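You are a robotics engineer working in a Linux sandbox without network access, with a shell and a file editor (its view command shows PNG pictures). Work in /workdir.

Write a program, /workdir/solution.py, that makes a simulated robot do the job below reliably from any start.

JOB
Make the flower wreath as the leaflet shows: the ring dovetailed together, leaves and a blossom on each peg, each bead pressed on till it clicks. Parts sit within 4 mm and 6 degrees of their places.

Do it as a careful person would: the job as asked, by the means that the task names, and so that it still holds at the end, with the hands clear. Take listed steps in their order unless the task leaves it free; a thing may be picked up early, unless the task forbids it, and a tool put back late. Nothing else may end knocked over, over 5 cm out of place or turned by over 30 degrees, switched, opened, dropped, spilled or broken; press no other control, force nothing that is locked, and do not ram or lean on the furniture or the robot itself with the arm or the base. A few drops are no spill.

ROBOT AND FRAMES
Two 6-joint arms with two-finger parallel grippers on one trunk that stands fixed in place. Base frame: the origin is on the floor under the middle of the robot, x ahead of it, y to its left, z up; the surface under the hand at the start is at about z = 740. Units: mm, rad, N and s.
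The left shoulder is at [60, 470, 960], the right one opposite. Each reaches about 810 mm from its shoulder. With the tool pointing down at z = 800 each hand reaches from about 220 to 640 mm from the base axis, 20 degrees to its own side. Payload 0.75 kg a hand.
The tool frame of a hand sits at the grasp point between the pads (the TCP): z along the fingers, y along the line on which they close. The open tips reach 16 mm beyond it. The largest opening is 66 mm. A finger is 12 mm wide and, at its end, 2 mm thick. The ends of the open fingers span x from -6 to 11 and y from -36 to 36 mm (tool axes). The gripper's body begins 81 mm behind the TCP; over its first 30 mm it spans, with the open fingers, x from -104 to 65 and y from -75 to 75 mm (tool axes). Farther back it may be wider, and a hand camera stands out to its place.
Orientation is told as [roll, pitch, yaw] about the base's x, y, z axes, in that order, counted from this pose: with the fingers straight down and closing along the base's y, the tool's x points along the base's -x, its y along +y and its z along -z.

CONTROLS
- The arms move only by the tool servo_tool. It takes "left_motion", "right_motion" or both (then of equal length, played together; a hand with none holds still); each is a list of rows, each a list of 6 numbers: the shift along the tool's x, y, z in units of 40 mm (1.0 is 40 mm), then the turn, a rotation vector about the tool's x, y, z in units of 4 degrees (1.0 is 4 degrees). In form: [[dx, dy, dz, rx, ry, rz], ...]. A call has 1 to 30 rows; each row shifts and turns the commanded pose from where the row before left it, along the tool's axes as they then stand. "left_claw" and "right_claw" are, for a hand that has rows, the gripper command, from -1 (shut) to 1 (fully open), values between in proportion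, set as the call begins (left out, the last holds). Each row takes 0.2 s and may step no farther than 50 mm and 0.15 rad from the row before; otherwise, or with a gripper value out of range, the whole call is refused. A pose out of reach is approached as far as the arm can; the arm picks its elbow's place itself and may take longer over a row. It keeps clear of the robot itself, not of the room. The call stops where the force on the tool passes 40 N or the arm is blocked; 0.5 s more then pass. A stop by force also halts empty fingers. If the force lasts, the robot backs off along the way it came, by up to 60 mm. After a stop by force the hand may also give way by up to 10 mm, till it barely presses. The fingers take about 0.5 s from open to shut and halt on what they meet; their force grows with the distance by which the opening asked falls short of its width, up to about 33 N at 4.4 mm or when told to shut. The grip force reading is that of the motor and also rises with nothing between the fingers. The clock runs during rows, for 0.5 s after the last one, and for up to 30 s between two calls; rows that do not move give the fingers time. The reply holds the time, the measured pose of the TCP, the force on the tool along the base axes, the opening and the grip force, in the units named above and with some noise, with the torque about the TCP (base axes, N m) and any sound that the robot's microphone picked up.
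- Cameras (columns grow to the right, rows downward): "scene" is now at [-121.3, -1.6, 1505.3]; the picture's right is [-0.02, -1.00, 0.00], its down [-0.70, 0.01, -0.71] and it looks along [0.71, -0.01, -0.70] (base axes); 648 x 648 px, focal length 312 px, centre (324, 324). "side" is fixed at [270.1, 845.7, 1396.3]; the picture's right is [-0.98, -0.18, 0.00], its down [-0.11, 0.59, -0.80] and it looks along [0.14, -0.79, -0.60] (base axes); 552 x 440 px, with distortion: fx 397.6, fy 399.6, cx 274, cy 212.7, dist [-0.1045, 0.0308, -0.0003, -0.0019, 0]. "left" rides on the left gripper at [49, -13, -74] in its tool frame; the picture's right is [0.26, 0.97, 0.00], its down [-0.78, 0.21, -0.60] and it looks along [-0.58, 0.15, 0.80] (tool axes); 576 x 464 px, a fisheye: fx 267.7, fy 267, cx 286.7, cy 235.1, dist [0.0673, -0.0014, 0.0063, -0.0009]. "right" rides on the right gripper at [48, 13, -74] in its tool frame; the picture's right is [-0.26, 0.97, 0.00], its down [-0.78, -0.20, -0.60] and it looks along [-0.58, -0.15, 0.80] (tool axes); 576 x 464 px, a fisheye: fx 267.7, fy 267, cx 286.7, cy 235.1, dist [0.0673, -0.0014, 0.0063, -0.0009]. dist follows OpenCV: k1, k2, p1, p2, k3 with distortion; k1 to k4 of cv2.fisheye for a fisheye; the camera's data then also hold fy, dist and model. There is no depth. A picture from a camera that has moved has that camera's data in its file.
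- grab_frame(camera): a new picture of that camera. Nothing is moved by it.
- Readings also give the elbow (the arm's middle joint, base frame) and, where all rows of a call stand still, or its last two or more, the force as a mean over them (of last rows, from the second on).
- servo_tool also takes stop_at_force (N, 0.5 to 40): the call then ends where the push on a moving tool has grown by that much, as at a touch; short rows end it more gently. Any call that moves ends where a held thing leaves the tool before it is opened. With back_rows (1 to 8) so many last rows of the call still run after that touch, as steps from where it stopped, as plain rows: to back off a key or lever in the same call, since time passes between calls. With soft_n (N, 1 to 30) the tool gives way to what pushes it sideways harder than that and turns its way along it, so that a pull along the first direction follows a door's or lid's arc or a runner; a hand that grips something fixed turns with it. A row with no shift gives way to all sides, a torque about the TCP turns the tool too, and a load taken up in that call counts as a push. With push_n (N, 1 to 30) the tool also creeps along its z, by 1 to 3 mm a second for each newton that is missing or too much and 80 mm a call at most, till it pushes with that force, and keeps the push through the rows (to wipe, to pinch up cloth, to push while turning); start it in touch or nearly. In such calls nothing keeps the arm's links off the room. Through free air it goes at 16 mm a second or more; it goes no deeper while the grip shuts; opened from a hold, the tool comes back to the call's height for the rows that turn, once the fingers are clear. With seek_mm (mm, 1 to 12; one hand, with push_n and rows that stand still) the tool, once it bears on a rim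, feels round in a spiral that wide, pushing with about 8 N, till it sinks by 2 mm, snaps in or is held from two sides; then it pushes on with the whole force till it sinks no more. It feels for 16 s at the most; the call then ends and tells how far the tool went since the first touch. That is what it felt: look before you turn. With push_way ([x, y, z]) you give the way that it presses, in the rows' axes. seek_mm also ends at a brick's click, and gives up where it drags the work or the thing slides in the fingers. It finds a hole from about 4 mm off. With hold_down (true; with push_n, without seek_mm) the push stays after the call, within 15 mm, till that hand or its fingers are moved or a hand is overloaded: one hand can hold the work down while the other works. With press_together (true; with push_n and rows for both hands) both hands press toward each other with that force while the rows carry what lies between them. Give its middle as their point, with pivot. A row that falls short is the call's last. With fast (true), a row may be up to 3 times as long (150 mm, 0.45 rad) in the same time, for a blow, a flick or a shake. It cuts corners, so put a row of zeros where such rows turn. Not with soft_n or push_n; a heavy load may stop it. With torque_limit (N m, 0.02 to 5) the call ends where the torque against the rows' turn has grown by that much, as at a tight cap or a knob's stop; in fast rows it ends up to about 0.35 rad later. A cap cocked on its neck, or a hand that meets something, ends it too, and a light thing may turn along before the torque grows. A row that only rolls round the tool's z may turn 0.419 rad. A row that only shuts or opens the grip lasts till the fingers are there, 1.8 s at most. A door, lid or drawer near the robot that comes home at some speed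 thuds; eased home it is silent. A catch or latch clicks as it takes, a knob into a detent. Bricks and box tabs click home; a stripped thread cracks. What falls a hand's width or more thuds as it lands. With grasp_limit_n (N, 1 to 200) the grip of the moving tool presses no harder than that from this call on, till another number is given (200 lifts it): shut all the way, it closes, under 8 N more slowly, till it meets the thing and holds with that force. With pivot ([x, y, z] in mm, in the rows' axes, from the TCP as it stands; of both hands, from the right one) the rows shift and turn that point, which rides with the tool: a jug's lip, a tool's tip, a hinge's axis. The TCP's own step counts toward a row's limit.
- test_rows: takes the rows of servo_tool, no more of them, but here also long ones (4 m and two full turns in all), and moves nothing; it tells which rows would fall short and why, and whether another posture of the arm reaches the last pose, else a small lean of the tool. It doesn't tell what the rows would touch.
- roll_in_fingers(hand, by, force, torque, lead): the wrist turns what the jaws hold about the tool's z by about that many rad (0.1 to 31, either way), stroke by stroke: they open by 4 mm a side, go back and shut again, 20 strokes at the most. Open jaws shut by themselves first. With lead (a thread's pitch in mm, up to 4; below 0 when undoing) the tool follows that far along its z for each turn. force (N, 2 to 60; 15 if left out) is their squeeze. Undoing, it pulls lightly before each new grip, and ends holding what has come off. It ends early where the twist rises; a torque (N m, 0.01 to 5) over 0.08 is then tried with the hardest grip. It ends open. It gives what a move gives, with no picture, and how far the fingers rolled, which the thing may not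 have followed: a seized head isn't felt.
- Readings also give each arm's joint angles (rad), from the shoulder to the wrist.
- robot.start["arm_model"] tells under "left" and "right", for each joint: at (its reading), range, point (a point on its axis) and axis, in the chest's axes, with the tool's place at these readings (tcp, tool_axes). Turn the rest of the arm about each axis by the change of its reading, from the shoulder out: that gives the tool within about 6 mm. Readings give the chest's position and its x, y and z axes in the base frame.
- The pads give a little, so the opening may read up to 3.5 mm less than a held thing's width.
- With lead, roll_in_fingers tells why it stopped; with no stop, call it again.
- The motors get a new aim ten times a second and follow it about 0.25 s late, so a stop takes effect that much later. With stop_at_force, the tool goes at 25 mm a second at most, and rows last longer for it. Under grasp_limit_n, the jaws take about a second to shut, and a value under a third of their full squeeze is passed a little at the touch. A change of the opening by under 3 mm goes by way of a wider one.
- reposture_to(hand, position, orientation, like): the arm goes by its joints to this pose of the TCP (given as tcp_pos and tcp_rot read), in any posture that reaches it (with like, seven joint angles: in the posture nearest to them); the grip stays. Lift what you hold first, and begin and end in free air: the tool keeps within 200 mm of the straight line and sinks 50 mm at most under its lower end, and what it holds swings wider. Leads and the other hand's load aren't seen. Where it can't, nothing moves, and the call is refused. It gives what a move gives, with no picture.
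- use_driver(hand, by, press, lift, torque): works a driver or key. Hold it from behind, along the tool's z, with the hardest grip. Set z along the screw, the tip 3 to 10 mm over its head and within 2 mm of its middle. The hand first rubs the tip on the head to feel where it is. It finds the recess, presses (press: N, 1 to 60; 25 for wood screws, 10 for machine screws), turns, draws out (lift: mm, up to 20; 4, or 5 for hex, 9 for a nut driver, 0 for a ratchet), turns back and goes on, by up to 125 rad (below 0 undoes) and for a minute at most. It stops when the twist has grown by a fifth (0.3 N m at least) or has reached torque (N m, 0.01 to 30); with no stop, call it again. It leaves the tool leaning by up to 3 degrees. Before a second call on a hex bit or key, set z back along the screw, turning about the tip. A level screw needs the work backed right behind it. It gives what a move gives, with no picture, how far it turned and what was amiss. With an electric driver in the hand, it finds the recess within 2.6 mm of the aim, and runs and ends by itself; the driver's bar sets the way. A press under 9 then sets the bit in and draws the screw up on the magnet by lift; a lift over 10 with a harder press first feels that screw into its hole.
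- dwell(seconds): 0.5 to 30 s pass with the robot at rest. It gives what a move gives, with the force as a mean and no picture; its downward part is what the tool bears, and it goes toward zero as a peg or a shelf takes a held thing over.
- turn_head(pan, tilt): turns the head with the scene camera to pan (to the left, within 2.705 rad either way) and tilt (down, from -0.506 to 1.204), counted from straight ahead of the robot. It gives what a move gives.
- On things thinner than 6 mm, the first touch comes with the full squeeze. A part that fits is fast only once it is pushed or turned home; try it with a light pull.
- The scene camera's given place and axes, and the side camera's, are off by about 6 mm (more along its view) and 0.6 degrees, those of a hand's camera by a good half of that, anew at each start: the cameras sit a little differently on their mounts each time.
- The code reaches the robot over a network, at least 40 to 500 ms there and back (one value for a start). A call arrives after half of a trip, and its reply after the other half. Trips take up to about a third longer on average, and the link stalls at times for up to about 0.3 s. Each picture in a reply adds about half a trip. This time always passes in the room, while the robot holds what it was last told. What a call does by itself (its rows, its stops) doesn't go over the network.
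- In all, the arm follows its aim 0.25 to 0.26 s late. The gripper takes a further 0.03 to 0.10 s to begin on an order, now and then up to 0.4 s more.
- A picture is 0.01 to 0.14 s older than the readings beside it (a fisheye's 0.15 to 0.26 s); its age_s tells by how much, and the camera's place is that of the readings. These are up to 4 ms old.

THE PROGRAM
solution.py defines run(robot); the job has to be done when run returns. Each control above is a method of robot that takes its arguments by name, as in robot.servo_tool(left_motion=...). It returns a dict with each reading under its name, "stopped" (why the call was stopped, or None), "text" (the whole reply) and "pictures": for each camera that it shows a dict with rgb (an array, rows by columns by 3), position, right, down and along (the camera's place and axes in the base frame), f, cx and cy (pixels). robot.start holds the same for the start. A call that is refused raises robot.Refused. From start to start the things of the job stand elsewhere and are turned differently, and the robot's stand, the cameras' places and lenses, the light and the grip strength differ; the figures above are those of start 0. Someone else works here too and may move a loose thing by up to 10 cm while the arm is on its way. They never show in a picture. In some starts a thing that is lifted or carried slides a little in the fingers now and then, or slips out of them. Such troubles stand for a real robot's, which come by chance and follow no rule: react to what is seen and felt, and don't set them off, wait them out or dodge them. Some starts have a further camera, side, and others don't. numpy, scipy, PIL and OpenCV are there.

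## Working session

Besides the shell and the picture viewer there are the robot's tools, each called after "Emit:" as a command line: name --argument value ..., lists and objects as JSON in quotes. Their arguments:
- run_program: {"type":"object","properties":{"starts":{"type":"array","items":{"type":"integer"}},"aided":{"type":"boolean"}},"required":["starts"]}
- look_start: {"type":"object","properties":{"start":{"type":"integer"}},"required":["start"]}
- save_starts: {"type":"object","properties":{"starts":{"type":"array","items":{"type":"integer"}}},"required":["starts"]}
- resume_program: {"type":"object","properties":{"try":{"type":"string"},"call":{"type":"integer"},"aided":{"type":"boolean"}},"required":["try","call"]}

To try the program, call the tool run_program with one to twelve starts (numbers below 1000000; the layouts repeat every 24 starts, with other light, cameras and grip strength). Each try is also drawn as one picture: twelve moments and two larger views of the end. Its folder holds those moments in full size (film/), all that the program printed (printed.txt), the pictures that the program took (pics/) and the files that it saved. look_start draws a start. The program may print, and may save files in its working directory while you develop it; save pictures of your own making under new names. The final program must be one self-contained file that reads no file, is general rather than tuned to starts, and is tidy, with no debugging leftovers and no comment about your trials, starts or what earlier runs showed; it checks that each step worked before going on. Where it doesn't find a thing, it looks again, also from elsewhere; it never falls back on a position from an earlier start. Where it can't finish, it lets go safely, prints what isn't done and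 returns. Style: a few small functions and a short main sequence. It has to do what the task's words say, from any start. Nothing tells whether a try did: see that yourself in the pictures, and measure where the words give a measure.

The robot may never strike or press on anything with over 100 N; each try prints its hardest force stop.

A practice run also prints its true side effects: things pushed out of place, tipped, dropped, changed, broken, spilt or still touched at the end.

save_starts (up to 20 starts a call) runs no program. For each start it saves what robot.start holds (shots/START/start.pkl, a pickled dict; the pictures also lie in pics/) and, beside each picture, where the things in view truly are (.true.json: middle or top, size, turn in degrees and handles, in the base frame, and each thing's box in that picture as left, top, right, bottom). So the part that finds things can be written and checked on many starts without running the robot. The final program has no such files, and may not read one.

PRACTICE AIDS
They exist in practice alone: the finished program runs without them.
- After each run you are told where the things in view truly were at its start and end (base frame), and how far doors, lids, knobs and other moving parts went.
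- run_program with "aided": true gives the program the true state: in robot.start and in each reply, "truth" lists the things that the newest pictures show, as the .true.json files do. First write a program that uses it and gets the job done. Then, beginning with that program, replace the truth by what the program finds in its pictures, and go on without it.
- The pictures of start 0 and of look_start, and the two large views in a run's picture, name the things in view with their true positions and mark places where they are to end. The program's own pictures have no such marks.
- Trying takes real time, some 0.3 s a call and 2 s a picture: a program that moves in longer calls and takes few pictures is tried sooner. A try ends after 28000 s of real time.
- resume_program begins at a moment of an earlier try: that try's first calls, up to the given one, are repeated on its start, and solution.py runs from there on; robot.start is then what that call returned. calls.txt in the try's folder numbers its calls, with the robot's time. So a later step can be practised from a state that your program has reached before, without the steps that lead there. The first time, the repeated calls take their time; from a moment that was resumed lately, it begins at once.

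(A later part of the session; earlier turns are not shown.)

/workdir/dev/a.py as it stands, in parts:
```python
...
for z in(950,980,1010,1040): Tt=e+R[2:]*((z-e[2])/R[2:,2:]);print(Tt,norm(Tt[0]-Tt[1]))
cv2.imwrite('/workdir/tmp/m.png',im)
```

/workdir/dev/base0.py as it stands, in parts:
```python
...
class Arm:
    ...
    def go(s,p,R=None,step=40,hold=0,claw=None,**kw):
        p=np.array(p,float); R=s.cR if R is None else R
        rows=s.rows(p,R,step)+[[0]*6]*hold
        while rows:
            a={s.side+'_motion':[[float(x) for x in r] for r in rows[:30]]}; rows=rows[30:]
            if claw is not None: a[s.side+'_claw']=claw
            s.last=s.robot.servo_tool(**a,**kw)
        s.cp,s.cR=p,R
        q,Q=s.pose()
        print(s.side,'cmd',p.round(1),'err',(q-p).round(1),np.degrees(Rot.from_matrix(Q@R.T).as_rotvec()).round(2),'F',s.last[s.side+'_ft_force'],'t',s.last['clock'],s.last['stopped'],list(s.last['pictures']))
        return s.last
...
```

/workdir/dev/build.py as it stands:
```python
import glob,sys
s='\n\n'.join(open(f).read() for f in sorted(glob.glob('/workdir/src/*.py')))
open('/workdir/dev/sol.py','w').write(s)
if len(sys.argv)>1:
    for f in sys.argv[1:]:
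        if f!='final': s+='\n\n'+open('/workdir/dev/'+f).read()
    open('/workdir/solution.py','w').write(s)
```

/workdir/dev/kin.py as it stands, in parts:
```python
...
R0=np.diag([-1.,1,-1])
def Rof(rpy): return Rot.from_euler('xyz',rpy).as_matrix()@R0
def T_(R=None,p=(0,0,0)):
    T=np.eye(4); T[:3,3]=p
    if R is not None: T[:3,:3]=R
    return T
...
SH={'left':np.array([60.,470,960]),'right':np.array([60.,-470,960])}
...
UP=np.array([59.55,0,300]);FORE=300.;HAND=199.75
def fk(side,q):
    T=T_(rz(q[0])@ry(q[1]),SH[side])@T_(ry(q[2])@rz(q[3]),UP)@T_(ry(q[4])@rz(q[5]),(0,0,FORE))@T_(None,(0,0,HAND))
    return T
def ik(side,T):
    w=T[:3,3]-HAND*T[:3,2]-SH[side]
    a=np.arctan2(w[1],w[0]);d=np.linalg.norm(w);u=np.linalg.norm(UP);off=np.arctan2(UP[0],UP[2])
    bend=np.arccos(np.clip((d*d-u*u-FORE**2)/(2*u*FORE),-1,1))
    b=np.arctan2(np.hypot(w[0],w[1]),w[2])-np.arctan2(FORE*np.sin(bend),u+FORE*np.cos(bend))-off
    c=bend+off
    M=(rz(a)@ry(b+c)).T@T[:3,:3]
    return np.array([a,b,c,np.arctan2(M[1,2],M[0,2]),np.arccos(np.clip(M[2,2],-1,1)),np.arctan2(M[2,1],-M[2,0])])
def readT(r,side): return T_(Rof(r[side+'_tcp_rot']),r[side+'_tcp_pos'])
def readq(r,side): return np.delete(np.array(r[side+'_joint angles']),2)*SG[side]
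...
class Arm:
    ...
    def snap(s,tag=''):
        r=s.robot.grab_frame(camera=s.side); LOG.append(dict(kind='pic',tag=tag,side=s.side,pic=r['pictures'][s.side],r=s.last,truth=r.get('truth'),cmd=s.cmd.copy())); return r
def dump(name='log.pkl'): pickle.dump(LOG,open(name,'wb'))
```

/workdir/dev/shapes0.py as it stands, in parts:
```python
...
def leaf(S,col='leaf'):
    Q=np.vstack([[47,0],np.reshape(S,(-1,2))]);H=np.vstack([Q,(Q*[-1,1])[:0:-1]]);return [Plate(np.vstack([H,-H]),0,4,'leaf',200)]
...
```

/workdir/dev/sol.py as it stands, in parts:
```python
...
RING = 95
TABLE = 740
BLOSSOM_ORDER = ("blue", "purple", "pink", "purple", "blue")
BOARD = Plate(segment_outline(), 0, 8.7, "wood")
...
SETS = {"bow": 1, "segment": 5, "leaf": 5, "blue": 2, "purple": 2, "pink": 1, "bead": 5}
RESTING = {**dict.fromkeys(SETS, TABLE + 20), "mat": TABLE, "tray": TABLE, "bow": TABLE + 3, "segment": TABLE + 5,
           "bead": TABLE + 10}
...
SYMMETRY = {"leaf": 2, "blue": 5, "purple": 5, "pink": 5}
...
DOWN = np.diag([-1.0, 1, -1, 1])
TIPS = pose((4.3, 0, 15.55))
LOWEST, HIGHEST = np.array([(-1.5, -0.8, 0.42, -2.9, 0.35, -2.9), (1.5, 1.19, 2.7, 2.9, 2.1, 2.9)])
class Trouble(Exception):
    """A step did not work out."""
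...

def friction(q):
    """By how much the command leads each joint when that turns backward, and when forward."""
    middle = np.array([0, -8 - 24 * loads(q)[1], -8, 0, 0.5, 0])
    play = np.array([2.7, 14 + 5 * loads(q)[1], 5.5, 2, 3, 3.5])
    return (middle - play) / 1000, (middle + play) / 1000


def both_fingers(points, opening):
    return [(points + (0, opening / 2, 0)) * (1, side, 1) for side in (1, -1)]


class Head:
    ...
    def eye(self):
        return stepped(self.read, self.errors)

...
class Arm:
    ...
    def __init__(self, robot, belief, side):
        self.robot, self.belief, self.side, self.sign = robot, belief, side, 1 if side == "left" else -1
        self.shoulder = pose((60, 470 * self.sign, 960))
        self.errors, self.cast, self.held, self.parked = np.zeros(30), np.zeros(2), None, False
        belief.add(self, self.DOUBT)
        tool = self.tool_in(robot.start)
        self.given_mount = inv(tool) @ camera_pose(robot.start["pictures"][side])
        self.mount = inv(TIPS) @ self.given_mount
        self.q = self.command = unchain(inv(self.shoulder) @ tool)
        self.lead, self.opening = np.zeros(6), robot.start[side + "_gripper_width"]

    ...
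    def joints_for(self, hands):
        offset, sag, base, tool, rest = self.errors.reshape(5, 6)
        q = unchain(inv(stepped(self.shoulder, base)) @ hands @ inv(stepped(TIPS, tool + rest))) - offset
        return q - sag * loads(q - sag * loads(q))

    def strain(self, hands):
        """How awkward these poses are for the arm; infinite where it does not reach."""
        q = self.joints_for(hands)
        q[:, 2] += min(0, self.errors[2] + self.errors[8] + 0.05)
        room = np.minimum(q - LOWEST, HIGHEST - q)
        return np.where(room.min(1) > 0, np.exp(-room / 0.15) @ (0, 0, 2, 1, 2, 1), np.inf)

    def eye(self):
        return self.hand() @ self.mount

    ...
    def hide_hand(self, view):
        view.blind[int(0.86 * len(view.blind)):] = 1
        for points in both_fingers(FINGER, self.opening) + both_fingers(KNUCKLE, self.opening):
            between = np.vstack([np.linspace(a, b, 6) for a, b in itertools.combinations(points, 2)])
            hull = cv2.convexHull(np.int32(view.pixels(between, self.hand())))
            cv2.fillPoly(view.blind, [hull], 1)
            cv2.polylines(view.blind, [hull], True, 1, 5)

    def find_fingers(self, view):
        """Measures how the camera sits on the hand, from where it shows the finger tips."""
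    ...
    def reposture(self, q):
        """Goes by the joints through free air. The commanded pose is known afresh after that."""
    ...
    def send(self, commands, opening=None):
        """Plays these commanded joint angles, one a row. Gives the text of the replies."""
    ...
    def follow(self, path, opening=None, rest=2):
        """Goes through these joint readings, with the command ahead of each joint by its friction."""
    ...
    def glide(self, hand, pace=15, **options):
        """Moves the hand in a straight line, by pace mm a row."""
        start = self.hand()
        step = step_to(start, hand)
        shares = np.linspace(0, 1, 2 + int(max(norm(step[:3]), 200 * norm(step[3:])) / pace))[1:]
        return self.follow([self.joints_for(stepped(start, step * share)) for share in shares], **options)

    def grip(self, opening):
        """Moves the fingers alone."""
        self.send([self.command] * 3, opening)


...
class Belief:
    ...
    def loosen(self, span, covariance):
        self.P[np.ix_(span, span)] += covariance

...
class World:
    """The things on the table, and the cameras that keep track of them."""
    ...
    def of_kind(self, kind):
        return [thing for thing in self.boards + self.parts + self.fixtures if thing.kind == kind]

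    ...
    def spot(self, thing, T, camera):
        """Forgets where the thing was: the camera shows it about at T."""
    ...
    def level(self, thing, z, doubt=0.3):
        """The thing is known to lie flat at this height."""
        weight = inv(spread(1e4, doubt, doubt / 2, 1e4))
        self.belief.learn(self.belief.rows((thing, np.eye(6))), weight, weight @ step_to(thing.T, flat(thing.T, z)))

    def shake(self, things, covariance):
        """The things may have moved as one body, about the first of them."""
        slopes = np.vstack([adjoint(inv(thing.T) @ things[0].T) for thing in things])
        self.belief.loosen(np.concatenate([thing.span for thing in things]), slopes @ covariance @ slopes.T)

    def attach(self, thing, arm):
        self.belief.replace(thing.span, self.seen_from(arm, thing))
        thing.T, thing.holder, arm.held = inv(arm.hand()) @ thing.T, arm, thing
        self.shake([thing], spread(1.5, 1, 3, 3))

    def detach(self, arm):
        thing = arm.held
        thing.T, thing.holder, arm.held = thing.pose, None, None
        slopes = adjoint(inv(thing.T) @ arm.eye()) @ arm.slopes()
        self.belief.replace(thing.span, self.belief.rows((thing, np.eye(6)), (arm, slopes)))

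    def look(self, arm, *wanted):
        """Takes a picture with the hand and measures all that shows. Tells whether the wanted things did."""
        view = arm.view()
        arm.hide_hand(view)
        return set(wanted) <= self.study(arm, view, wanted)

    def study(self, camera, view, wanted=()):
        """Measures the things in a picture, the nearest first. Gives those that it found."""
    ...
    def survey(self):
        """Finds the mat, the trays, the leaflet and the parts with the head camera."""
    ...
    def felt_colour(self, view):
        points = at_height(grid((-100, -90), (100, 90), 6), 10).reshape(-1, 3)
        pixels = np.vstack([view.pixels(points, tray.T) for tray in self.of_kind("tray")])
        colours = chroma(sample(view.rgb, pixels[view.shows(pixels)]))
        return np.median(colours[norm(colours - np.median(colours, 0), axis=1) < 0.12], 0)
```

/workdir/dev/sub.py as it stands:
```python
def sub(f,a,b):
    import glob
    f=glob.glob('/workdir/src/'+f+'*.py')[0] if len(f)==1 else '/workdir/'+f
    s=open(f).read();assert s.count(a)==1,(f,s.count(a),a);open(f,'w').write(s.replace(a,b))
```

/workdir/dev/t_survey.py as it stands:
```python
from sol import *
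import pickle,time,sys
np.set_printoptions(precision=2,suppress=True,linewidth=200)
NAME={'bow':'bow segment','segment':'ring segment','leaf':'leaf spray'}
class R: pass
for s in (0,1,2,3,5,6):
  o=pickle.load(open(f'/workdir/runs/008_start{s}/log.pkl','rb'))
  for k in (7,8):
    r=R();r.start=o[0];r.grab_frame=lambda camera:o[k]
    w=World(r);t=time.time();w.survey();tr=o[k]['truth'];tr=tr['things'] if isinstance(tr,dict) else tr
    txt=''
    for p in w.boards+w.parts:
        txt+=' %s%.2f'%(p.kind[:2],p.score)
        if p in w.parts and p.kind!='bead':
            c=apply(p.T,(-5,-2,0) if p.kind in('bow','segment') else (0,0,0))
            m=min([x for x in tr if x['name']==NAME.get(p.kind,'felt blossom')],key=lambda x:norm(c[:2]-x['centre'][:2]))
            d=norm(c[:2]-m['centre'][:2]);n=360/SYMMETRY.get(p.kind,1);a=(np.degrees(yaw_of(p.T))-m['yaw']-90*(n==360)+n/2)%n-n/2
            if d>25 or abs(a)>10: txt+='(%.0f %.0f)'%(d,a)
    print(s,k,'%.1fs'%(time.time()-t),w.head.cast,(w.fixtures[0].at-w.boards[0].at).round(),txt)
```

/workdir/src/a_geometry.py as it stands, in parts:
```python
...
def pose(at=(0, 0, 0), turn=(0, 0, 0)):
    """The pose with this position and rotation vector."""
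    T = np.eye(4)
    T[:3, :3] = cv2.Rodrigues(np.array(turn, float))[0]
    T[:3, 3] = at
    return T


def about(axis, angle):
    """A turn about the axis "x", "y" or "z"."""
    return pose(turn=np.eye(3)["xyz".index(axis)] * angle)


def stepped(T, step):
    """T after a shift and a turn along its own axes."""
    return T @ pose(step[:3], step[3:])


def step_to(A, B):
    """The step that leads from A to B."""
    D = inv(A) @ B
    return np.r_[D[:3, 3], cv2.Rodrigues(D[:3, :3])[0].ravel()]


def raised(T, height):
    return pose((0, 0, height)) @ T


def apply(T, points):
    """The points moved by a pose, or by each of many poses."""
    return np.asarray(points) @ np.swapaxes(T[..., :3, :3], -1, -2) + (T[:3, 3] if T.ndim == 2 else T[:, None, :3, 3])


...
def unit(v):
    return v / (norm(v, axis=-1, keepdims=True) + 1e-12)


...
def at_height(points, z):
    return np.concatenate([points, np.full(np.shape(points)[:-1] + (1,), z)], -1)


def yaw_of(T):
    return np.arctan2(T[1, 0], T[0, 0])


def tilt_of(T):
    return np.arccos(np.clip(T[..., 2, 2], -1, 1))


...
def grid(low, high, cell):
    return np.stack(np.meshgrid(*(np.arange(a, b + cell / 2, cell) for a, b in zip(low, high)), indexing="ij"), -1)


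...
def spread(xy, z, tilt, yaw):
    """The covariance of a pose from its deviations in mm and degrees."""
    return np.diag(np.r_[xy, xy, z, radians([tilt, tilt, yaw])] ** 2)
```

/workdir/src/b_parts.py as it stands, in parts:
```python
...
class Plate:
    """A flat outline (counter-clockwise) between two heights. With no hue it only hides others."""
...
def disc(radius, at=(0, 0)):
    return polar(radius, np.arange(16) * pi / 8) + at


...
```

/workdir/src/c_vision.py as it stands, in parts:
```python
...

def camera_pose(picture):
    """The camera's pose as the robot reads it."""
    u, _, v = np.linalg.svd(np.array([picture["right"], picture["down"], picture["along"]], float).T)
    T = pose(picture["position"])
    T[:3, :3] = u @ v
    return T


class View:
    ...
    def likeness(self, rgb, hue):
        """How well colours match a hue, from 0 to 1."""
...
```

```bash
cd /workdir && cat > src/f_plan.py <<'E'
# ----------------------------------------------------------------------------- planning

def round_ring(angle):
    """From a segment's frame to the frame that much farther round the ring."""
    return pose((-RING, 0, 0), angle * UP) @ pose((RING, 0, 0))


def spins(kind):
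    """The turns about its axis that leave a part as it was."""
    count = 12 if kind == "bead" else SYMMETRY.get(kind, 1)
    return np.array([about("z", 2 * pi * k / count) for k in range(count)])


# Where a part can be held: a frame whose x runs from finger to finger, the width there, and a penalty.
HOLDS = {
    "bow": [(raised(round_ring(radians(angle)), 3), 42, 0) for angle in (-24, 24)],
    "segment": [(raised(round_ring(radians(angle)), 3), 42, abs(angle) / 30) for angle in (0, -11, 11, -22, 22)]
               + [(pose((0, 0, 16), k * pi / 4 * UP), 6, 8) for k in range(4)],
    "leaf": [(pose((0, 0, 0.5), pi / 2 * UP), 20.4, 0)]
            + [(pose((x, 0, 0.5), pi / 2 * UP), 44.5, 0.7) for x in (-27, 27)]
            + [(pose((30.9 * x, 8.4 * y, 0.5), -0.48 * x * y * UP), 36.3, 2) for x in (-1, 1) for y in (-1, 1)],
    "bead": [(pose((0, 0, -1.5), k * pi / 9 * UP), 16, 0) for k in range(9)],
    **{hue: [(spin @ pose((2.5, 0, -0.3)), 50, 0) for spin in spins(hue)] for hue in BLOSSOM_ORDER},
}
LEANS = radians([-42, -32, -22, -11, 0, 11, 21, 30, 37])
FINGER_GAP = 4.5
DETOUR = 9
Move = collections.namedtuple("Move", "cost arm thing grasp width goal")


def grasps(thing, T, ground):
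    """All grasps of a thing that lies at T: the hand's poses in its frame, the widths and the penalties."""
    frame = inv(T) @ pose(T[:3, 3]) if thing.kind == "bead" else np.eye(4)
    found = []
    for (hold, width, penalty), side, lean in itertools.product(HOLDS[thing.kind], (-1, 1), LEANS):
        slant = np.sin(lean)
        lift = max(2.5 * abs(slant), min(0, ground - T[2, 3]) + 1 + 5 * abs(slant) - hold[2, 3])
        tips = pose((-4 * slant * (thing.kind in SYMMETRY), 0, lift), (0, lean, 0))
        found.append((frame @ hold @ about("z", side * pi / 2) @ tips @ DOWN, width, penalty + 4 * (lean - 0.15) ** 2))
    return [np.array(column) for column in zip(*found)]


def hand_points(width):
    """Points on all that the fingers sweep as they shut on this width, and round the gripper's body."""
    finger = np.array([(x, y, -back) for back in (0, 4, 9, 15, 22, 30, 40, 55, 70)
                       for x in np.linspace(-5 - back / 3, 5 + back / 4, 4)
                       for y in (back / 10, FINGER_GAP + 1.7 + 0.45 * back)])
    body = [(x, y, z) for x, z, half in ((-112, -112, 30), (-90, -114, 30), (-35, -90, 80), (25, -90, 80),
                                         (60, -72, 30), (75, -86, 30)) for y in np.arange(-half, half + 1, 10)]
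    return np.vstack(both_fingers(finger, width) + [body])


def clearance(world, points, things):
    """For each row of points, how near it comes to the table or one of the things. Height counts more."""
    room = 3 * (points[..., 2] - TABLE).min(1)
    low, high = points.min(1), points.max(1)
    for thing in things:
        near = norm(np.clip(thing.at, low, high) - thing.at, axis=1) < thing.size + 15
        if near.any():
            local = apply(inv(thing.T), points[near])
            for solid in thing.solids:
                distance = np.maximum(solid.beside(local), 3 * (local[..., 2] - solid.high))
                room[near] = np.minimum(room[near], distance.min(1))
    return room


def effort(world, arm, thing, hands, widths, among=True):
    """What it costs to hold the thing with each of these hand poses; infinite where that cannot be done."""
    shape, hands = hands.shape[:-2], hands.reshape(-1, 4, 4)
    cost, widths = arm.strain(hands), np.broadcast_to(widths, shape).ravel()
    others = [other for other in world.boards + world.fixtures + world.parts if other is not thing]
    for width in set(widths[np.isfinite(cost)]) if among else ():
        some = np.isfinite(cost) & (widths == width)
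        room = clearance(world, apply(hands[some], hand_points(width)), others)
        cost[some] += np.where(room > -1, 4 * np.exp(-room.clip(-1) / 1.2), np.inf)
    return cost.reshape(shape)


def direct_moves(world, thing, goals, among=True):
    """For each goal the cheapest way to carry the thing there in one grasp.

    With among the hand keeps clear of what lies about the goals now.
    """
    hands, widths, penalties = grasps(thing, thing.T, world.ground(thing.at[None])[0])
    turned = np.array(goals)[:, None] @ spins(thing.kind)
    costs = np.full((len(goals), 2, turned.shape[1], len(hands)), np.inf)
    for side, arm in enumerate(world.arms):
        pick = penalties + effort(world, arm, thing, thing.T @ hands, widths)
        good = np.isfinite(pick)
        if good.any():
            put = effort(world, arm, thing, raised(turned, 2)[:, :, None] @ hands[good], widths[good], among)
            costs[:, side][..., good] = pick[good] + 1.5 * put
    best = [np.unravel_index(cost.argmin(), cost.shape) for cost in costs]
    return [Move(cost.min(), world.arms[side], thing, hands[k], widths[k], goal[spin])
            for cost, goal, (side, spin, k) in zip(costs, turned, best)]


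def free_spots(world, thing):
    """Level poses on the mat or a tray where the thing is in nobody's way."""
    places = at_height(grid((320, -300), (660, 600), 24).reshape(-1, 2), TABLE)
    places[:, 2] = world.ground(places) - thing.solids[0].low
    yaws = np.arange(0, 2 * pi / len(spins(thing.kind)) - 0.01, pi / 6)
    spots = np.array([pose(at, yaw * UP) for at in places for yaw in yaws])
    rim = thing.solids[0].rim[::5]
    points = apply(spots, at_height(np.vstack([rim + 12 * unit(rim), rim / 2]), thing.solids[0].low))
    ground = world.ground(points)
    others = [other for other in world.fixtures + world.parts if other is not thing]
    return spots[(np.ptp(ground, axis=1) < 1) & (ground[:, 0] > TABLE) & (clearance(world, points, others) > 11)
                 & (abs(norm(points[..., :2] - world.middle, axis=-1) - RING).min(1) > 38)]


def move_aside(world, thing, goals):
    """The cheapest move to a free spot from which the thing can go on to one of the goals."""
    spots = free_spots(world, thing)
    hands, widths, penalties = grasps(thing, np.eye(4), thing.solids[0].low)
    ends = raised(np.array(goals), 2)[:, None, None] @ spins(thing.kind)[:, None] @ hands
    onward = [(penalties + effort(world, arm, thing, spots[:, None] @ hands, widths, False)
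               + 1.5 * effort(world, arm, thing, ends, widths, False).min((0, 1))).min(1) for arm in world.arms]
    onward = np.min(onward, axis=0).clip(0, 3 * DETOUR)
    some = np.argsort(onward + [move.cost for move in direct_moves(world, thing, spots, False)])[:25]
    moves = direct_moves(world, thing, spots[some])
    return moves[np.argmin(onward[some] + [move.cost for move in moves])]


def cheapest_pairing(costs):
    """For each column of a square table the row that it gets, so that the sum is least."""
    columns = range(len(costs))
    return min(itertools.permutations(columns), key=lambda rows: costs[rows, columns].sum())


def plan_ring(world):
    """The bow's pose that leaves the least awkward work, and the number of the place to fill last."""
    mat = world.of_kind("mat")[0]
    world.middle = apply(mat.T, (-40, np.clip(-mat.at[1], -8, 8), 0))[:2]
    places = [pose((*world.middle, TABLE + 3), radians(10 * k) * UP) @ pose((RING, 0, 0)) for k in range(36)]
    total = np.zeros(36)
    for kind in SETS:
        goals = [place @ SEATS[kind] for place in places]
        costs = np.array([[min(move.cost, DETOUR) for move in direct_moves(world, thing, goals, False)]
                          for thing in world.of_kind(kind)])
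        for turn in range(36):
            table = costs[:, (turn + 6 * np.array(PLACES[kind])) % 36]
            total[turn] += table[cheapest_pairing(table), range(len(table))].sum()
    bow = places[total.argmin()]
    hands, _, penalties = grasps(world.of_kind("segment")[0], np.eye(4), 0)
    return bow, min(PLACES["segment"], key=lambda k: (
        penalties + world.arms[0].strain(bow @ round_ring(k * pi / 3) @ hands)).min())
E
cat > src/g_skills.py <<'E'
# ----------------------------------------------------------------------------- handling

CARRY_HEIGHT = TABLE + 62


def headroom(world, arm, hand):
    """How far hand and load are above the height at which they pass over everything."""
    points = hand_points(60)
    if arm.held:
        points = np.vstack([points, apply(arm.held.T, at_height(arm.held.solids[0].rim, 0))])
    points = apply(hand, points)
    room = (points[:, 2] - CARRY_HEIGHT).min()
    for leaflet in world.of_kind("leaflet"):
        local = apply(inv(leaflet.T), points)
        room = min(room, (2 * local[:, 2] - 30 + 4 * np.maximum(0, abs(local[:, 1]) - 235)).min())
    return room


def travel(world, arm, hand, opening=None):
    """Goes up, over everything, and down to this pose or as near over it as is safe."""
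    lack = -headroom(world, arm, arm.hand())
    start = arm.joints_for(raised(arm.hand(), max(0, lack)))
    end = np.clip(arm.joints_for(raised(hand, max(0, -headroom(world, arm, hand)))), LOWEST - 0.05, HIGHEST + 0.05)
    path = list(np.linspace(arm.q, start, 2 + int(lack / 20))[1:]) if lack > 5 else []
    for q in np.linspace(start, end, 2 + int(norm((end - start) * (14, 12, 10, 6, 8, 8))))[1:]:
        for _ in range(2):
            q[1] += min(0, headroom(world, arm, arm.hand(q))) / norm(chain(q)[:2, 3])
        path.append(q)
    arm.follow(path, opening, rest=3)


def park(world, arm):
    """Takes the arm out to its own side, clear of the other arm and of the head's view."""
    if not arm.parked:
        hand = pose((330, 620 * arm.sign, 990)) @ DOWN
        if arm.hand()[2, 3] < 950:
            travel(world, arm, hand, 66)
        arm.reposture(arm.joints_for(hand))
        arm.parked = True


def make_way(world, arm):
    for other in world.arms:
        if other is not arm:
            park(world, other)


def viewpoint(arm, at, distance, heading):
    """A hand pose that shows the point well, turned as near to the heading as the arm allows; or None."""
    turns = list(itertools.product(np.arange(-pi, pi, pi / 12), (-0.3, 0, 0.3, 0.6, 0.9)))
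    hands = np.array([pose(at, (heading + yaw) * UP) @ about("y", lean) @ DOWN @ pose((0.25 * distance - 20, 0, -distance))
                      for yaw, lean in turns])
    costs = arm.strain(hands) + [abs(yaw) + abs(lean - 0.1) for yaw, lean in turns]
    return hands[costs.argmin()] if np.isfinite(costs.min()) else None


def get_bearings(world, arm):
    """Looks over the arm's side of the table, which also shows the errors of its readings."""
    make_way(world, arm)
    mat = world.of_kind("mat")[0]
    tray = max(world.of_kind("tray"), key=lambda tray: arm.sign * tray.at[1])
    landmark = world.of_kind("pink")[0] if arm.sign < 0 else max(world.of_kind("leaf"), key=lambda leaf: leaf.at[1])
    for heading in (0, 0.6, -0.6):
        travel(world, arm, viewpoint(arm, landmark.at, 170, heading), 66)
        view = arm.view()
        if arm.find_fingers(view):
            view.T = arm.eye()
            arm.hide_hand(view)
            view.cast = arm.cast = world.felt_colour(view)
            if landmark in world.study(arm, view, [landmark]):
                break
    else:
        raise Trouble(f"the {arm.side} camera shows nothing known")
    world.belief.loosen(arm.span, 0.01 * arm.DOUBT)
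    for board, at, heading in ((tray, (-60, 100), 1.5), (tray, (100, 90), 0.3), (tray, (90, -90), -1.5),
                               (mat, (70, 50), -0.7), (mat, (-70, 30), -2)):
        hand = viewpoint(arm, apply(board.T, (at[0], at[1] * arm.sign, 10)), 110, heading * arm.sign)
        if hand is not None:
            travel(world, arm, hand)
            world.look(arm)


def offset(arm, hand, points=((0, 0, 0),)):
    """How far these points of the hand lie beside and above their places in the pose given."""
    off = apply(arm.hand(), points) - apply(hand, points)
    return norm(off[:, :2], axis=1).max(), off[:, 2].mean()


def line_up(arm, hand, tolerance, points=((0, 0, 0),), tries=9):
    """Comes down to the pose in shrinking steps, until the points are within the tolerance sideways."""
    for _ in range(tries):
        beside, above = offset(arm, hand, points)
        if beside < tolerance and above < 1.2:
            return True
        arm.glide(raised(hand, 0.45 * above - 0.6 if above > -0.8 else 4), pace=6, rest=0)
    return offset(arm, hand, points)[0] < 2 * tolerance


def sink(arm, hand, slack=0.6, tries=3):
    """Lowers the hand to the pose, leaning only lightly on what stops it. Gives the height left."""
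    for _ in range(tries):
        before = offset(arm, hand)[1]
        if before > slack:
            arm.glide(hand, pace=4, rest=1)
        if before - offset(arm, hand)[1] < 0.2 * before:
            break
    return offset(arm, hand)[1]


def pick(world, move):
    """Grasps the thing and lifts it."""
    _, arm, thing, grasp, width, _ = move
    make_way(world, arm)
    planned = thing.T @ grasp
    travel(world, arm, planned, 66)
    if not world.look(arm, thing):
        raise Lost(thing)
    if norm(step_to(planned, thing.T @ grasp) * (1, 1, 1, 60, 60, 60)) > 6:
        raise Trouble(f"the {thing.kind} lies otherwise than planned")
    arm.glide(raised(thing.T @ grasp, 20), opening=max(width + 2 * FINGER_GAP, 40))
    if not world.look(arm, thing):
        raise Lost(thing)
    arm.glide(raised(thing.T @ grasp, 12), opening=width + 2 * FINGER_GAP, rest=0)
    line_up(arm, raised(thing.T @ grasp, 6), 1.5)
    if sink(arm, thing.T @ grasp) > 2.5:
        raise Trouble(f"the fingers do not get round the {thing.kind}")
    arm.grip(0)
    world.attach(thing, arm)
    if not width - 6 < arm.opening < width + 4:
        raise Trouble(f"the grasp of the {thing.kind} failed")
    arm.glide(raised(arm.hand(), 25), pace=8, rest=0)


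def let_go(world, arm):
    """Opens the fingers a little and draws the hand up."""
    thing = arm.held
    world.detach(arm)
    world.shake([thing], spread(1.5, 2, 3, 3))
    arm.grip(arm.opening + 2 * FINGER_GAP + 2)
    arm.glide(raised(arm.hand(), 30), pace=10, rest=0)
    arm.glide(raised(arm.hand(), 25), opening=66)
    if not world.look(arm, thing):
        raise Lost(thing)


def hover(world, arm, goal, height, *supports):
    """Carries the held thing to this height over its goal, measuring both on the way."""
    thing = arm.held
    travel(world, arm, raised(goal(), height) @ inv(thing.T))
    for _ in range(2):
        if not world.look(arm, thing, *supports):
            raise Trouble(f"the {thing.kind} or its place does not show")
        if offset(arm, raised(goal(), height) @ inv(thing.T))[1] > 6:
            arm.glide(raised(goal(), height) @ inv(thing.T))


def lay_down(world, move):
    """Carries the thing to a free spot."""
    arm, thing = move.arm, move.thing
    pick(world, move)
    hover(world, arm, lambda: move.goal, 14)
    line_up(arm, raised(move.goal, 3) @ inv(thing.T), 2.5)
    sink(arm, move.goal @ inv(thing.T))
    let_go(world, arm)
    if thing.kind != "bead":
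        world.level(thing, move.goal[2, 3])


JOINTS = {1: apply(round_ring(pi / 6), [(-10, -12, 0), (10, -12, 0), (-21, 0, 0), (21, 0, 0)]),
          -1: apply(round_ring(-pi / 6), [(-10, -12, 0), (10, -12, 0), (-21, 0, 0), (21, 0, 0)])}


def gap_in(ring, k):
    """The pose that the neighbours ask of segment number k."""
    poses = [ring[(k + way) % 6].T @ round_ring(-way * pi / 3) for way in (-1, 1) if (k + way) % 6 in ring]
    return stepped(poses[0], step_to(poses[0], poses[-1]) / 2)


def dovetail(world, move, ring, k):
    """Drops a segment into the joints of its neighbours."""
    arm, thing = move.arm, move.thing
    ways = [way for way in (-1, 1) if (k + way) % 6 in ring]
    neighbours = [ring[(k + way) % 6] for way in ways]
    pick(world, move)
    hover(world, arm, lambda: gap_in(ring, k), 18, *neighbours)
    for _ in range(8):
        joints = apply(thing.T, np.vstack([JOINTS[way] for way in ways]))
        hand = gap_in(ring, k) @ inv(thing.T)
        line_up(arm, raised(hand, 11), 0.6, joints)
        sink(arm, raised(hand, 6), tries=1)
        arm.send([arm.command])
        world.shake(list(ring.values()), spread(0.5, 0, 0, 0.3))
        world.shake([thing], spread(0.2, 0.3, 1, 0.3))
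        world.look(arm, thing, *neighbours)
        if offset(arm, gap_in(ring, k) @ inv(thing.T), joints)[1] < 7.7:
            break
        arm.glide(raised(arm.hand(), 8))
        world.look(arm, thing, *neighbours)
    sink(arm, raised(gap_in(ring, k), 0.5) @ inv(thing.T))
    world.shake(list(ring.values()), spread(1, 0, 0, 0.7))
    let_go(world, arm)
E
cat > src/h_main.py <<'E'
def run(robot):
    world = World(robot)
    for arm in world.arms:
        park(world, arm)
    robot.turn_head(pan=0.1, tilt=0.5)
    world.survey()
    for arm in world.arms[::-1]:
        get_bearings(world, arm)
    place, last = plan_ring(world)
    bow = world.of_kind("bow")[0]
    ring = {}
    for k in [0, *range(1, last), *range(5, last - 1, -1)]:
        goal = gap_in(ring, k) if k else place
        loose = [t for t in world.parts if t not in ring.values()]
        rim = BOARD.rim + 14 * BOARD.ways[:, [1, 0]] * (1, -1)
        points = apply(goal, at_height(np.vstack([rim, BOARD.rim / 2]), 0))[None]
        blockers = [t for t in loose if clearance(world, points + 2 * UP, [t])[0] < 9]
        options = [t for t in loose if t.kind == ("segment" if k else "bow")]
        thing = min(options, key=lambda t: min(DETOUR, direct_moves(world, t, [goal], False)[0].cost) - 6 * (t in blockers) + norm(t.at[:2] - world.middle) / 200)
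        for other in blockers:
            if other is not thing:
                lay_down(world, move_aside(world, other, [place @ round_ring(j * pi / 3) @ SEATS[other.kind] for j in range(6) if j not in ring]))
        move = direct_moves(world, thing, [goal])[0]
        if move.cost > DETOUR:
            lay_down(world, move_aside(world, thing, [goal]))
            move = direct_moves(world, thing, [goal])[0]
        if k:
            dovetail(world, move, ring, k)
        else:
            lay_down(world, move)
        ring[k] = thing
        if abs(thing.at[2] - TABLE - 3) < 2:
            world.level(thing, TABLE + 3)
E
cat > dev/debug.py <<'E'
import pickle as _pk, time as _time, traceback as _tb, zlib as _zl
np.set_printoptions(precision=1,suppress=True,linewidth=200)
_G=dict(clock=0,pic=0,calls=0,truth=None,snaps=[],moves=[],fits=[],world=None)
def _say(*a): print('%4.0f'%_G['clock'],*a)
def _f(T): return '(%.1f %.1f %.1f y%.1f t%.1f)'%(*T[:3,3],np.degrees(yaw_of(T)),np.degrees(tilt_of(T)))
def _s(s): return '[%.1f %.1f %.1f|%.1f %.1f %.1f]'%(*s[:3],*np.degrees(s[3:]))
def _name(t):
    w=_G['world'];return t.kind[:2]+str(w.of_kind(t.kind).index(t))
class _Robot:
    def __init__(s,r): s.r=r;s.start=r.start;s.Refused=r.Refused
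    def __getattr__(s,n):
        def call(**k):
            o=getattr(s.r,n)(**k);_G['calls']+=1;_G['clock']=o.get('clock',_G['clock']);_G['truth']=o.get('truth');_G['reply']=o
            if n=='grab_frame': _G['pic']+=1;_G['meta']={a:b for a,b in o['pictures'][k['camera']].items() if a!='rgb'}
            if o.get('stopped'): _say('STOPPED',o['stopped'])
            for l in o['text'].split('\n'):
                if n!='grab_frame' and not l.startswith(('left_','right_','clock','chest','head pan')): _say('TEXT',l[:150])
            return o
        return call
def _state(w,P=True):
    return dict(P=_zl.compress(np.triu(w.belief.P).tobytes(),1) if P else None,n=len(w.belief.P),things=[(t.kind,t.T.copy(),t.holder.side if t.holder else None,getattr(t,'span',None),g) for g in('boards','parts','fixtures') for t in getattr(w,g)],
        cams=[{k:(v.copy() if hasattr(v,'copy') else v) for k,v in vars(a).items() if k not in('robot','belief','held')} for a in [w.head]+w.arms],middle=getattr(w,'middle',None))
def _wrap(owner,name,after=None,before=None):
    g=globals()
    if not owner and name not in g: return
    f=getattr(owner,name) if owner else g[name]
    def h(*a,**k):
        if before: before(*a,**k)
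        r=f(*a,**k)
        if after: after(r,*a,**k)
        return r
    if owner: setattr(owner,name,h)
    else: g[name]=h
def _pre_study(w,cam,view,wanted=()): _G['pre']=_state(w);_G['t']=_time.process_time()
def _post_study(seen,w,cam,view,wanted=()):
    _G['snaps'].append(dict(pic=_G['pic'],meta=_G['meta'],cam=getattr(cam,'side','head'),pre=_G['pre'],post=_state(w,False),wanted=[_name(t) for t in wanted],seen=[_name(t) for t in seen],truth=_G['truth'],call=_G['calls']))
    _say(' look#%d'%_G['pic'],getattr(cam,'side','head')[0],' '.join(sorted(_name(t) for t in seen)),*['MISS '+_name(t) for t in wanted if t not in seen],'%.1fs'%(_time.process_time()-_G['t']))
_wrap(World,'study',_post_study,_pre_study)
_wrap(World,'__init__',lambda r,w,*a:_G.update(world=w))
_wrap(World,'survey',lambda r,w,*a:_say('survey',' '.join('%s%.2f'%(_name(t),getattr(t,'score',9)) for t in w.parts if getattr(t,'score',9)<.55),'mat',_f(w.boards[0].T)))
_wrap(Arm,'find_fingers',lambda r,a,v:_say('fingers',r,_s(step_to(inv(TIPS)@a.given_mount,a.mount))))
def _pre_follow(a,path,*x,**k): _G['mv']=dict(side=a.side,q0=a.q.copy(),c0=a.command.copy(),lead0=a.lead.copy(),goal=path[-1].copy(),n=len(path),t=_G['clock'])
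def _post_follow(r,a,*x,**k): _G['moves'].append(dict(_G['mv'],q=a.q.copy(),c=a.command.copy(),force=_G['reply'].get(a.side+'_ft_force')))
_wrap(Arm,'follow',_post_follow,_pre_follow)
_wrap(Arm,'grip',lambda r,a,o:_say(' grip %.1f -> %.1f'%(o,a.opening)))
_wrap(None,'plan_ring',lambda r,w:_say('ring',_f(r[0]),r[1],'errors',[np.degrees(a.errors[:6]) for a in w.arms]))
_wrap(None,'pick',None,lambda w,m:_say('PICK call',_G['calls'],_name(m.thing),m.arm.side,'cost %.1f w%.0f'%(m.cost,m.width),_f(m.thing.T),'lean %.0f'%np.degrees(np.arcsin((m.thing.T@m.grasp)[2,0])),'at',m.grasp[:3,3],'to',_f(m.goal)))
def _pre_line(*a,**k): _G['c']=_G['calls']
_wrap(None,'line_up',lambda r,a,h,t,p=((0,0,0),),**k:_say(' line_up',r,'n',_G['calls']-_G['c'],'off %.2f %.1f'%offset(a,h,p)),_pre_line)
_wrap(None,'sink',lambda r,a,h,*x,**k:_say(' sink n',_G['calls']-_G['c'],'off %.2f %.1f'%offset(a,h)),_pre_line)
_run=run
def run(robot):
    try: _run(_Robot(robot))
    except Exception: print(_tb.format_exc()[-1500:])
    _say('END calls',_G['calls'],'pics',_G['pic'],'cpu %.0f'%_time.process_time())
    _pk.dump(dict(snaps=_G['snaps'],moves=_G['moves']),open('log.pkl','wb'))
E
cat > dev/e1.py <<'E'
from sub import sub
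sub('a','import itertools','import collections\nimport itertools')
sub('b','''    def distance(self, points):
        """How far the points lie beside the solid or above it."""
        return np.maximum(self.beside(points), points[..., 2] - self.high)

''','')
sub('b','AREA = ','''SEATS = {**dict.fromkeys(BLOSSOM_ORDER, pose((0, 0, 13))), "bow": pose(), "segment": pose(),
         "leaf": pose((0, 0, 9), pi / 2 * UP), "bead": pose((0, 0, 26))}
PLACES = {**dict.fromkeys(SETS, (1, 2, 3, 4, 5)), "bow": (0,), "blue": (1, 5), "purple": (2, 4), "pink": (3,)}
AREA = ''')
sub('c','''    if kind in ("bow", "segment"):
        match = match + view.likeness(rgb, "navy") * (2 if kind == "bow" else -1)
    match = np.float32(np.where(shown, match, 0.3))''','''    ribbon = np.float32(view.likeness(rgb, "navy") > 0.3) * shown
    match = np.float32(np.where(shown, match + 0.8 * ribbon * (kind == "bow"), 0.3))''')
sub('c','''    places = []
''','''    best *= (cv2.GaussianBlur(ribbon, (0, 0), 15 / cell)[half:-half, half:-half] > 0.08) == (kind == "bow")
    places = []
''')
sub('d','''def chain(q):''','''class Lost(Trouble):
    """A thing is not where it was thought to be."""

    def __init__(self, thing):
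        super().__init__(f"the {thing.kind} does not show where it was")
        self.thing = thing


def chain(q):''')
sub('e','''                self.level(thing, RESTING[thing.kind])
''','''                self.level(thing, RESTING[thing.kind])
        tray = max(self.of_kind("tray"), key=lambda tray: tray.at[1])
        tray.solids = tray.solids + [Plate(disc(7, (x, 130)), 10, 24) for x in range(-120, 121, 60)]
''')
sub('g','''        if offset(arm, gap_in(ring, k) @ inv(thing.T), joints)[1] < 7.7:''','''        print("      peck", (step_to(gap_in(ring, k), thing.pose) * (1, 1, 1, 57, 57, 57)).round(2), [(apply(inv(gap_in(ring, k)) @ thing.pose, JOINTS[w]) - JOINTS[w]).mean(0) for w in ways])
        if offset(arm, gap_in(ring, k) @ inv(thing.T), joints)[1] < 7.7:''')
sub('f','''others = [other for other in world.fixtures + world.parts if other is not thing]
    return spots[(np.ptp(ground, axis=1) < 1) & (ground[:, 0] > TABLE) & (clearance(world, points, others) > 11)''','''others = [other for other in world.boards + world.fixtures + world.parts if other is not thing]
    return spots[(np.ptp(ground, axis=1) < 1) & (ground[:, 0] > TABLE) & (clearance(world, points + 5 * UP, others) > 10)''')
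E
python3 dev/e1.py; python3 dev/build.py debug.py; python3 dev/t_survey.py | cut -c1-130
cat > dev/fake.py <<'E'
# dry run with a perfect arm and no pictures: finds coding errors and plan failures
import sys,pickle,numpy as np
G={};exec(compile(open('/workdir/solution.py').read(),'/workdir/solution.py','exec'),G)
from kin import *
o=pickle.load(open(f'/workdir/runs/008_start{sys.argv[1]}/log.pkl','rb'))
class R:
    class Refused(Exception): pass
    def __init__(s): s.start=o[0];s.T={h:readT(o[0],h) for h in SH};s.w={h:66 for h in SH};s.t=0
    def reply(s):
        d=dict(stopped=None,text='clock',clock=s.t)
        for h in SH:
            q=ik(h,s.T[h]);lo,hi=G['friction'](q);s.q=getattr(s,'q',{});s.q[h]=np.clip(s.q.get(h,q),q-hi,q-lo);T=fk(h,s.q[h])
            d[h+'_tcp_pos']=T[:3,3];d[h+'_tcp_rot']=Rot.from_matrix(T[:3,:3]@R0).as_euler('xyz');d[h+'_gripper_width']=s.w[h];d[h+'_ft_force']=[0,0,0]
        return d
    def turn_head(s,**k): return s.reply()
    def dwell(s,**k): return s.reply()
    def reposture_to(s,hand,position,orientation,like): s.T[hand]=T_(Rof(orientation),position);s.t+=1;return s.reply()
    def servo_tool(s,**k):
        for h in SH:
            for r in k.get(h+'_motion',[]):
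                r=np.array(r);assert np.linalg.norm(r[:3])*40<50 and np.radians(np.linalg.norm(r[3:])*4)<.15,r
                s.T[h]=s.T[h]@T_(Rot.from_rotvec(np.radians(4*r[3:])).as_matrix(),40*r[:3]);s.t+=.2
            if h+'_claw' in k: s.w[h]=33*(1+k[h+'_claw']) or W[0]-2
        s.t+=.7;return s.reply()
    def grab_frame(s,camera):
        if camera=='scene': return o[8]
        p=dict(o[0]['pictures'][camera]);C=readT(s.reply(),camera)@np.linalg.inv(readT(o[0],camera))@G['camera_pose'](p)
        p.update(position=C[:3,3],right=C[:3,0],down=C[:3,1],along=C[:3,2]);return dict(pictures={camera:p},text='')
W=[0]
G['World'].study=lambda w,c,v,wanted=():set(w.parts)
G['World'].felt_colour=lambda w,v:np.array([.03,-.02])
G['Arm'].find_fingers=lambda a,v:True
G['_wrap'](None,'pick',None,lambda w,m:W.__setitem__(0,m.width))
import os;os.chdir('/workdir/tmp');G['run'](R())
E
python3 dev/fake.py 0 | head -70
```

```text
0 7 1.0s [ 0.01 -0.03] [307. -39. 130.]  ma0.68 tr0.50 tr0.43 bo0.42 se0.76 se0.74 se0.72 se0.70 se0.64 le0.63 le0.63 le0.60 le0.5
0 8 0.9s [ 0.01 -0.03] [307. -39. 130.]  ma0.72 tr0.54 tr0.49 bo0.45 se0.78 se0.78 se0.77 se0.72 se0.66 le0.68 le0.67 le0.66 le0.6
1 7 0.9s [ 0.07 -0.01] [ 255. -129.  130.]  ma0.23 tr0.42 tr0.35 bo0.34 se0.65 se0.59 se0.56 se0.55 se0.55 le0.58 le0.57 le0.57 le
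1 8 0.9s [ 0.07 -0.01] [307. -40. 130.]  ma0.28 tr0.43 tr0.39 bo0.35 se0.68 se0.62 se0.58 se0.58 se0.58 le0.64 le0.61 le0.61 le0.5
2 7 0.9s [ 0.   -0.05] [315. -13. 130.]  ma0.53 tr0.47 tr0.44 bo0.18(18 -180) se0.71 se0.71 se0.64 se0.63 se0.58 le0.60 le0.60 le0
2 8 0.9s [ 0.   -0.05] [319. -29. 130.]  ma0.54 tr0.51 tr0.49 bo0.20(11 -180) se0.74 se0.72 se0.71 se0.65 se0.62 le0.65 le0.64 le0
3 7 0.9s [ 0.   -0.03] [311. -39. 130.]  ma0.64 tr0.46 tr0.45 bo0.20 se0.72 se0.71 se0.70 se0.69 se0.63 le0.64 le0.63 le0.61 le0.6
3 8 0.9s [ 0.   -0.03] [311. -52. 130.]  ma0.64 tr0.52 tr0.49 bo0.25 se0.75 se0.74 se0.74 se0.69 se0.64 le0.68 le0.67 le0.66 le0.6
5 7 0.9s [ 0.07 -0.01] [299.  22. 130.]  ma0.62 tr0.46 tr0.35 bo0.17(26 4) se0.67 se0.67 se0.63 se0.60 se0.60(25 -0) le0.60 le0.60
5 8 0.9s [ 0.07 -0.01] [303.  16. 130.]  ma0.71 tr0.52 tr0.44 bo0.19(26 4) se0.71 se0.66 se0.66 se0.63 se0.60 le0.65 le0.65 le0.63
6 7 0.9s [ 0.01 -0.03] [307. -36. 130.]  ma0.57 tr0.54 tr0.35 bo0.21(24 -179) se0.75 se0.71(29 -3) se0.69 se0.69 se0.64 le0.59 le0
6 8 0.9s [ 0.01 -0.03] [311. -27. 130.]  ma0.64 tr0.59 tr0.39 bo0.29(27 1) se0.77 se0.74 se0.73(34 -3) se0.71 se0.66 le0.66 le0.64
   4 survey bo00.43 mat (488.0 -100.0 740.0 y0.0 t0.0)
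  75 ring (541.6 -75.5 743.0 y10.0 t0.0) 2 errors [array([0., 0., 0., 0., 0., 0.]), array([0., 0., 0., 0., 0., 0.])]
  75 PICK call 35 se2 left cost 1.8 w42 (479.5 -112.5 745.0 y30.0 t0.0) lean 30 at [-6.9 35.6  4.2] to (512.0 180.0 750.0 y120.0 t0.0)
  86  line_up True n 2 off 0.00 0.3
  87  sink n 1 off 0.00 -0.0
  88  grip 0.0 -> 40.0
  98  line_up True n 2 off 0.00 1.2
  99  sink n 1 off 0.00 -0.0
 100  grip 51.0 -> 51.0
 103 PICK call 56 bo0 right cost 0.4 w42 (605.5 -138.0 743.0 y0.0 t0.0) lean 11 at [ -8.2 -38.6   3.5] to (541.6 -75.5 743.0 y10.0 t0.0)
 124  line_up True n 2 off 0.00 0.3
 126  sink n 1 off 0.00 -0.0
 127  grip 0.0 -> 40.0
 136  line_up True n 3 off 0.00 -0.0
 137  sink n 1 off 0.02 -0.0
 138  grip 51.0 -> 51.0
 141 PICK call 82 be0 left cost 0.1 w16 (437.5 13.5 750.0 y0.0 t0.0) lean 11 at [-0.  0. -1.] to (440.0 204.0 757.0 y150.0 t0.0)
 163  line_up True n 2 off 0.00 0.3
 165  sink n 1 off 0.00 -0.0
 166  grip 0.0 -> 14.0
 178  line_up True n 3 off 0.10 -0.0
 179  sink n 1 off 0.11 -0.0
 180  grip 25.0 -> 25.0
 183 PICK call 109 se0 right cost 0.9 w42 (332.5 -124.5 745.0 y7.5 t0.0) lean 21 at [-1.7 18.1  3.9] to (480.5 -2.7 743.0 y70.0 t0.0)
 201  line_up True n 2 off 0.06 0.3
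 203  sink n 1 off 0.30 -0.2
 204  grip 0.0 -> 40.0
 213  line_up True n 2 off 0.02 0.5
 215  sink n 1 off 0.18 -0.2
      peck [-0.2  0.   5.8  0.   0.   0. ] [array([-0.2,  0. ,  5.8])]
 217  sink n 1 off 0.00 -0.0
 218  grip 51.0 -> 51.0
 221 PICK call 136 se1 left cost 8.1 w6 (389.5 106.5 745.0 y142.5 t0.0) lean 11 at [ 0.   0.  16.5] to (368.0 132.0 750.0 y0.0 t0.0)
 242  line_up True n 2 off 0.00 0.3
 243  sink n 1 off 0.00 0.0
 244  grip 0.0 -> 4.0
 260  line_up True n 3 off 0.00 -0.0
 261  sink n 1 off 0.00 0.0
 262  grip 15.0 -> 15.0
 265 PICK call 163 se1 right cost 3.7 w42 (368.0 132.0 750.0 y-0.0 t0.0) lean -22 at [ -1.7 -18.1   3.9] to (509.0 -164.8 743.0 y-50.0 t0.0)
 285  line_up True n 2 off 0.00 0.3
 286  sink n 1 off 0.07 -0.1
 288  grip 0.0 -> 40.0
 297  line_up True n 2 off 0.00 0.5
 299  sink n 1 off 0.08 -0.1
      peck [-0.  -0.1  5.9 -0.   0.  -0. ] [array([-0. , -0.1,  5.9])]
 301  sink n 1 off 0.29 -0.2
 302  grip 51.0 -> 51.0
 305 PICK call 191 se4 left cost 5.0 w42 (383.5 402.0 745.0 y-165.0 t0.0) lean -42 at [ -6.9 -35.6   4.7] to (415.2 -181.5 743.0 y-110.0 t0.0)
 322  line_up True n 2 off 0.00 0.3
 323  sink n 1 off 0.00 0.0
 324  grip 0.0 -> 40.0
 339  line_up True n 2 off 0.00 0.5
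 340  sink n 1 off 0.00 -0.0
      peck [-0. -0.  6.  0.  0.  0.] [array([-0., -0.,  6.])]
 343  sink n 1 off 0.00 -0.0
 344  grip 51.0 -> 51.0
 347 PICK call 219 se2 left cost 1.1 w42 (511.8 180.3 750.0 y120.0 t0.0) lean 21 at [0.  0.  3.9] to (354.0 -108.5 743.0 y-170.1 t0.0)
 355  line_up True n 2 off 0.00 0.3
 357  sink n 1 off 0.12 -0.1
 358  grip 0.0 -> 40.0
 368  line_up True n 2 off 0.01 0.5
 369  sink n 1 off 0.16 -0.2
      peck [ 0.1 -0.1  5.8 -0.  -0.   0. ] [array([ 0.1, -0.2,  5.8])]
 371  sink n 1 off 0.00 -0.0
 373  grip 51.0 -> 51.0
 376 PICK call 243 be1 right cost 0.1 w16 (355.0 9.0 750.0 y-0.0 t0.0) lean 11 at [ 0. -0. -1.] to (416.0 -108.0 750.0 y-60.0 t0.0)
 399  line_up True n 2 off 0.01 0.3
 401  sink n 1 off 0.01 -0.0
 402  grip 0.0 -> 14.0
```

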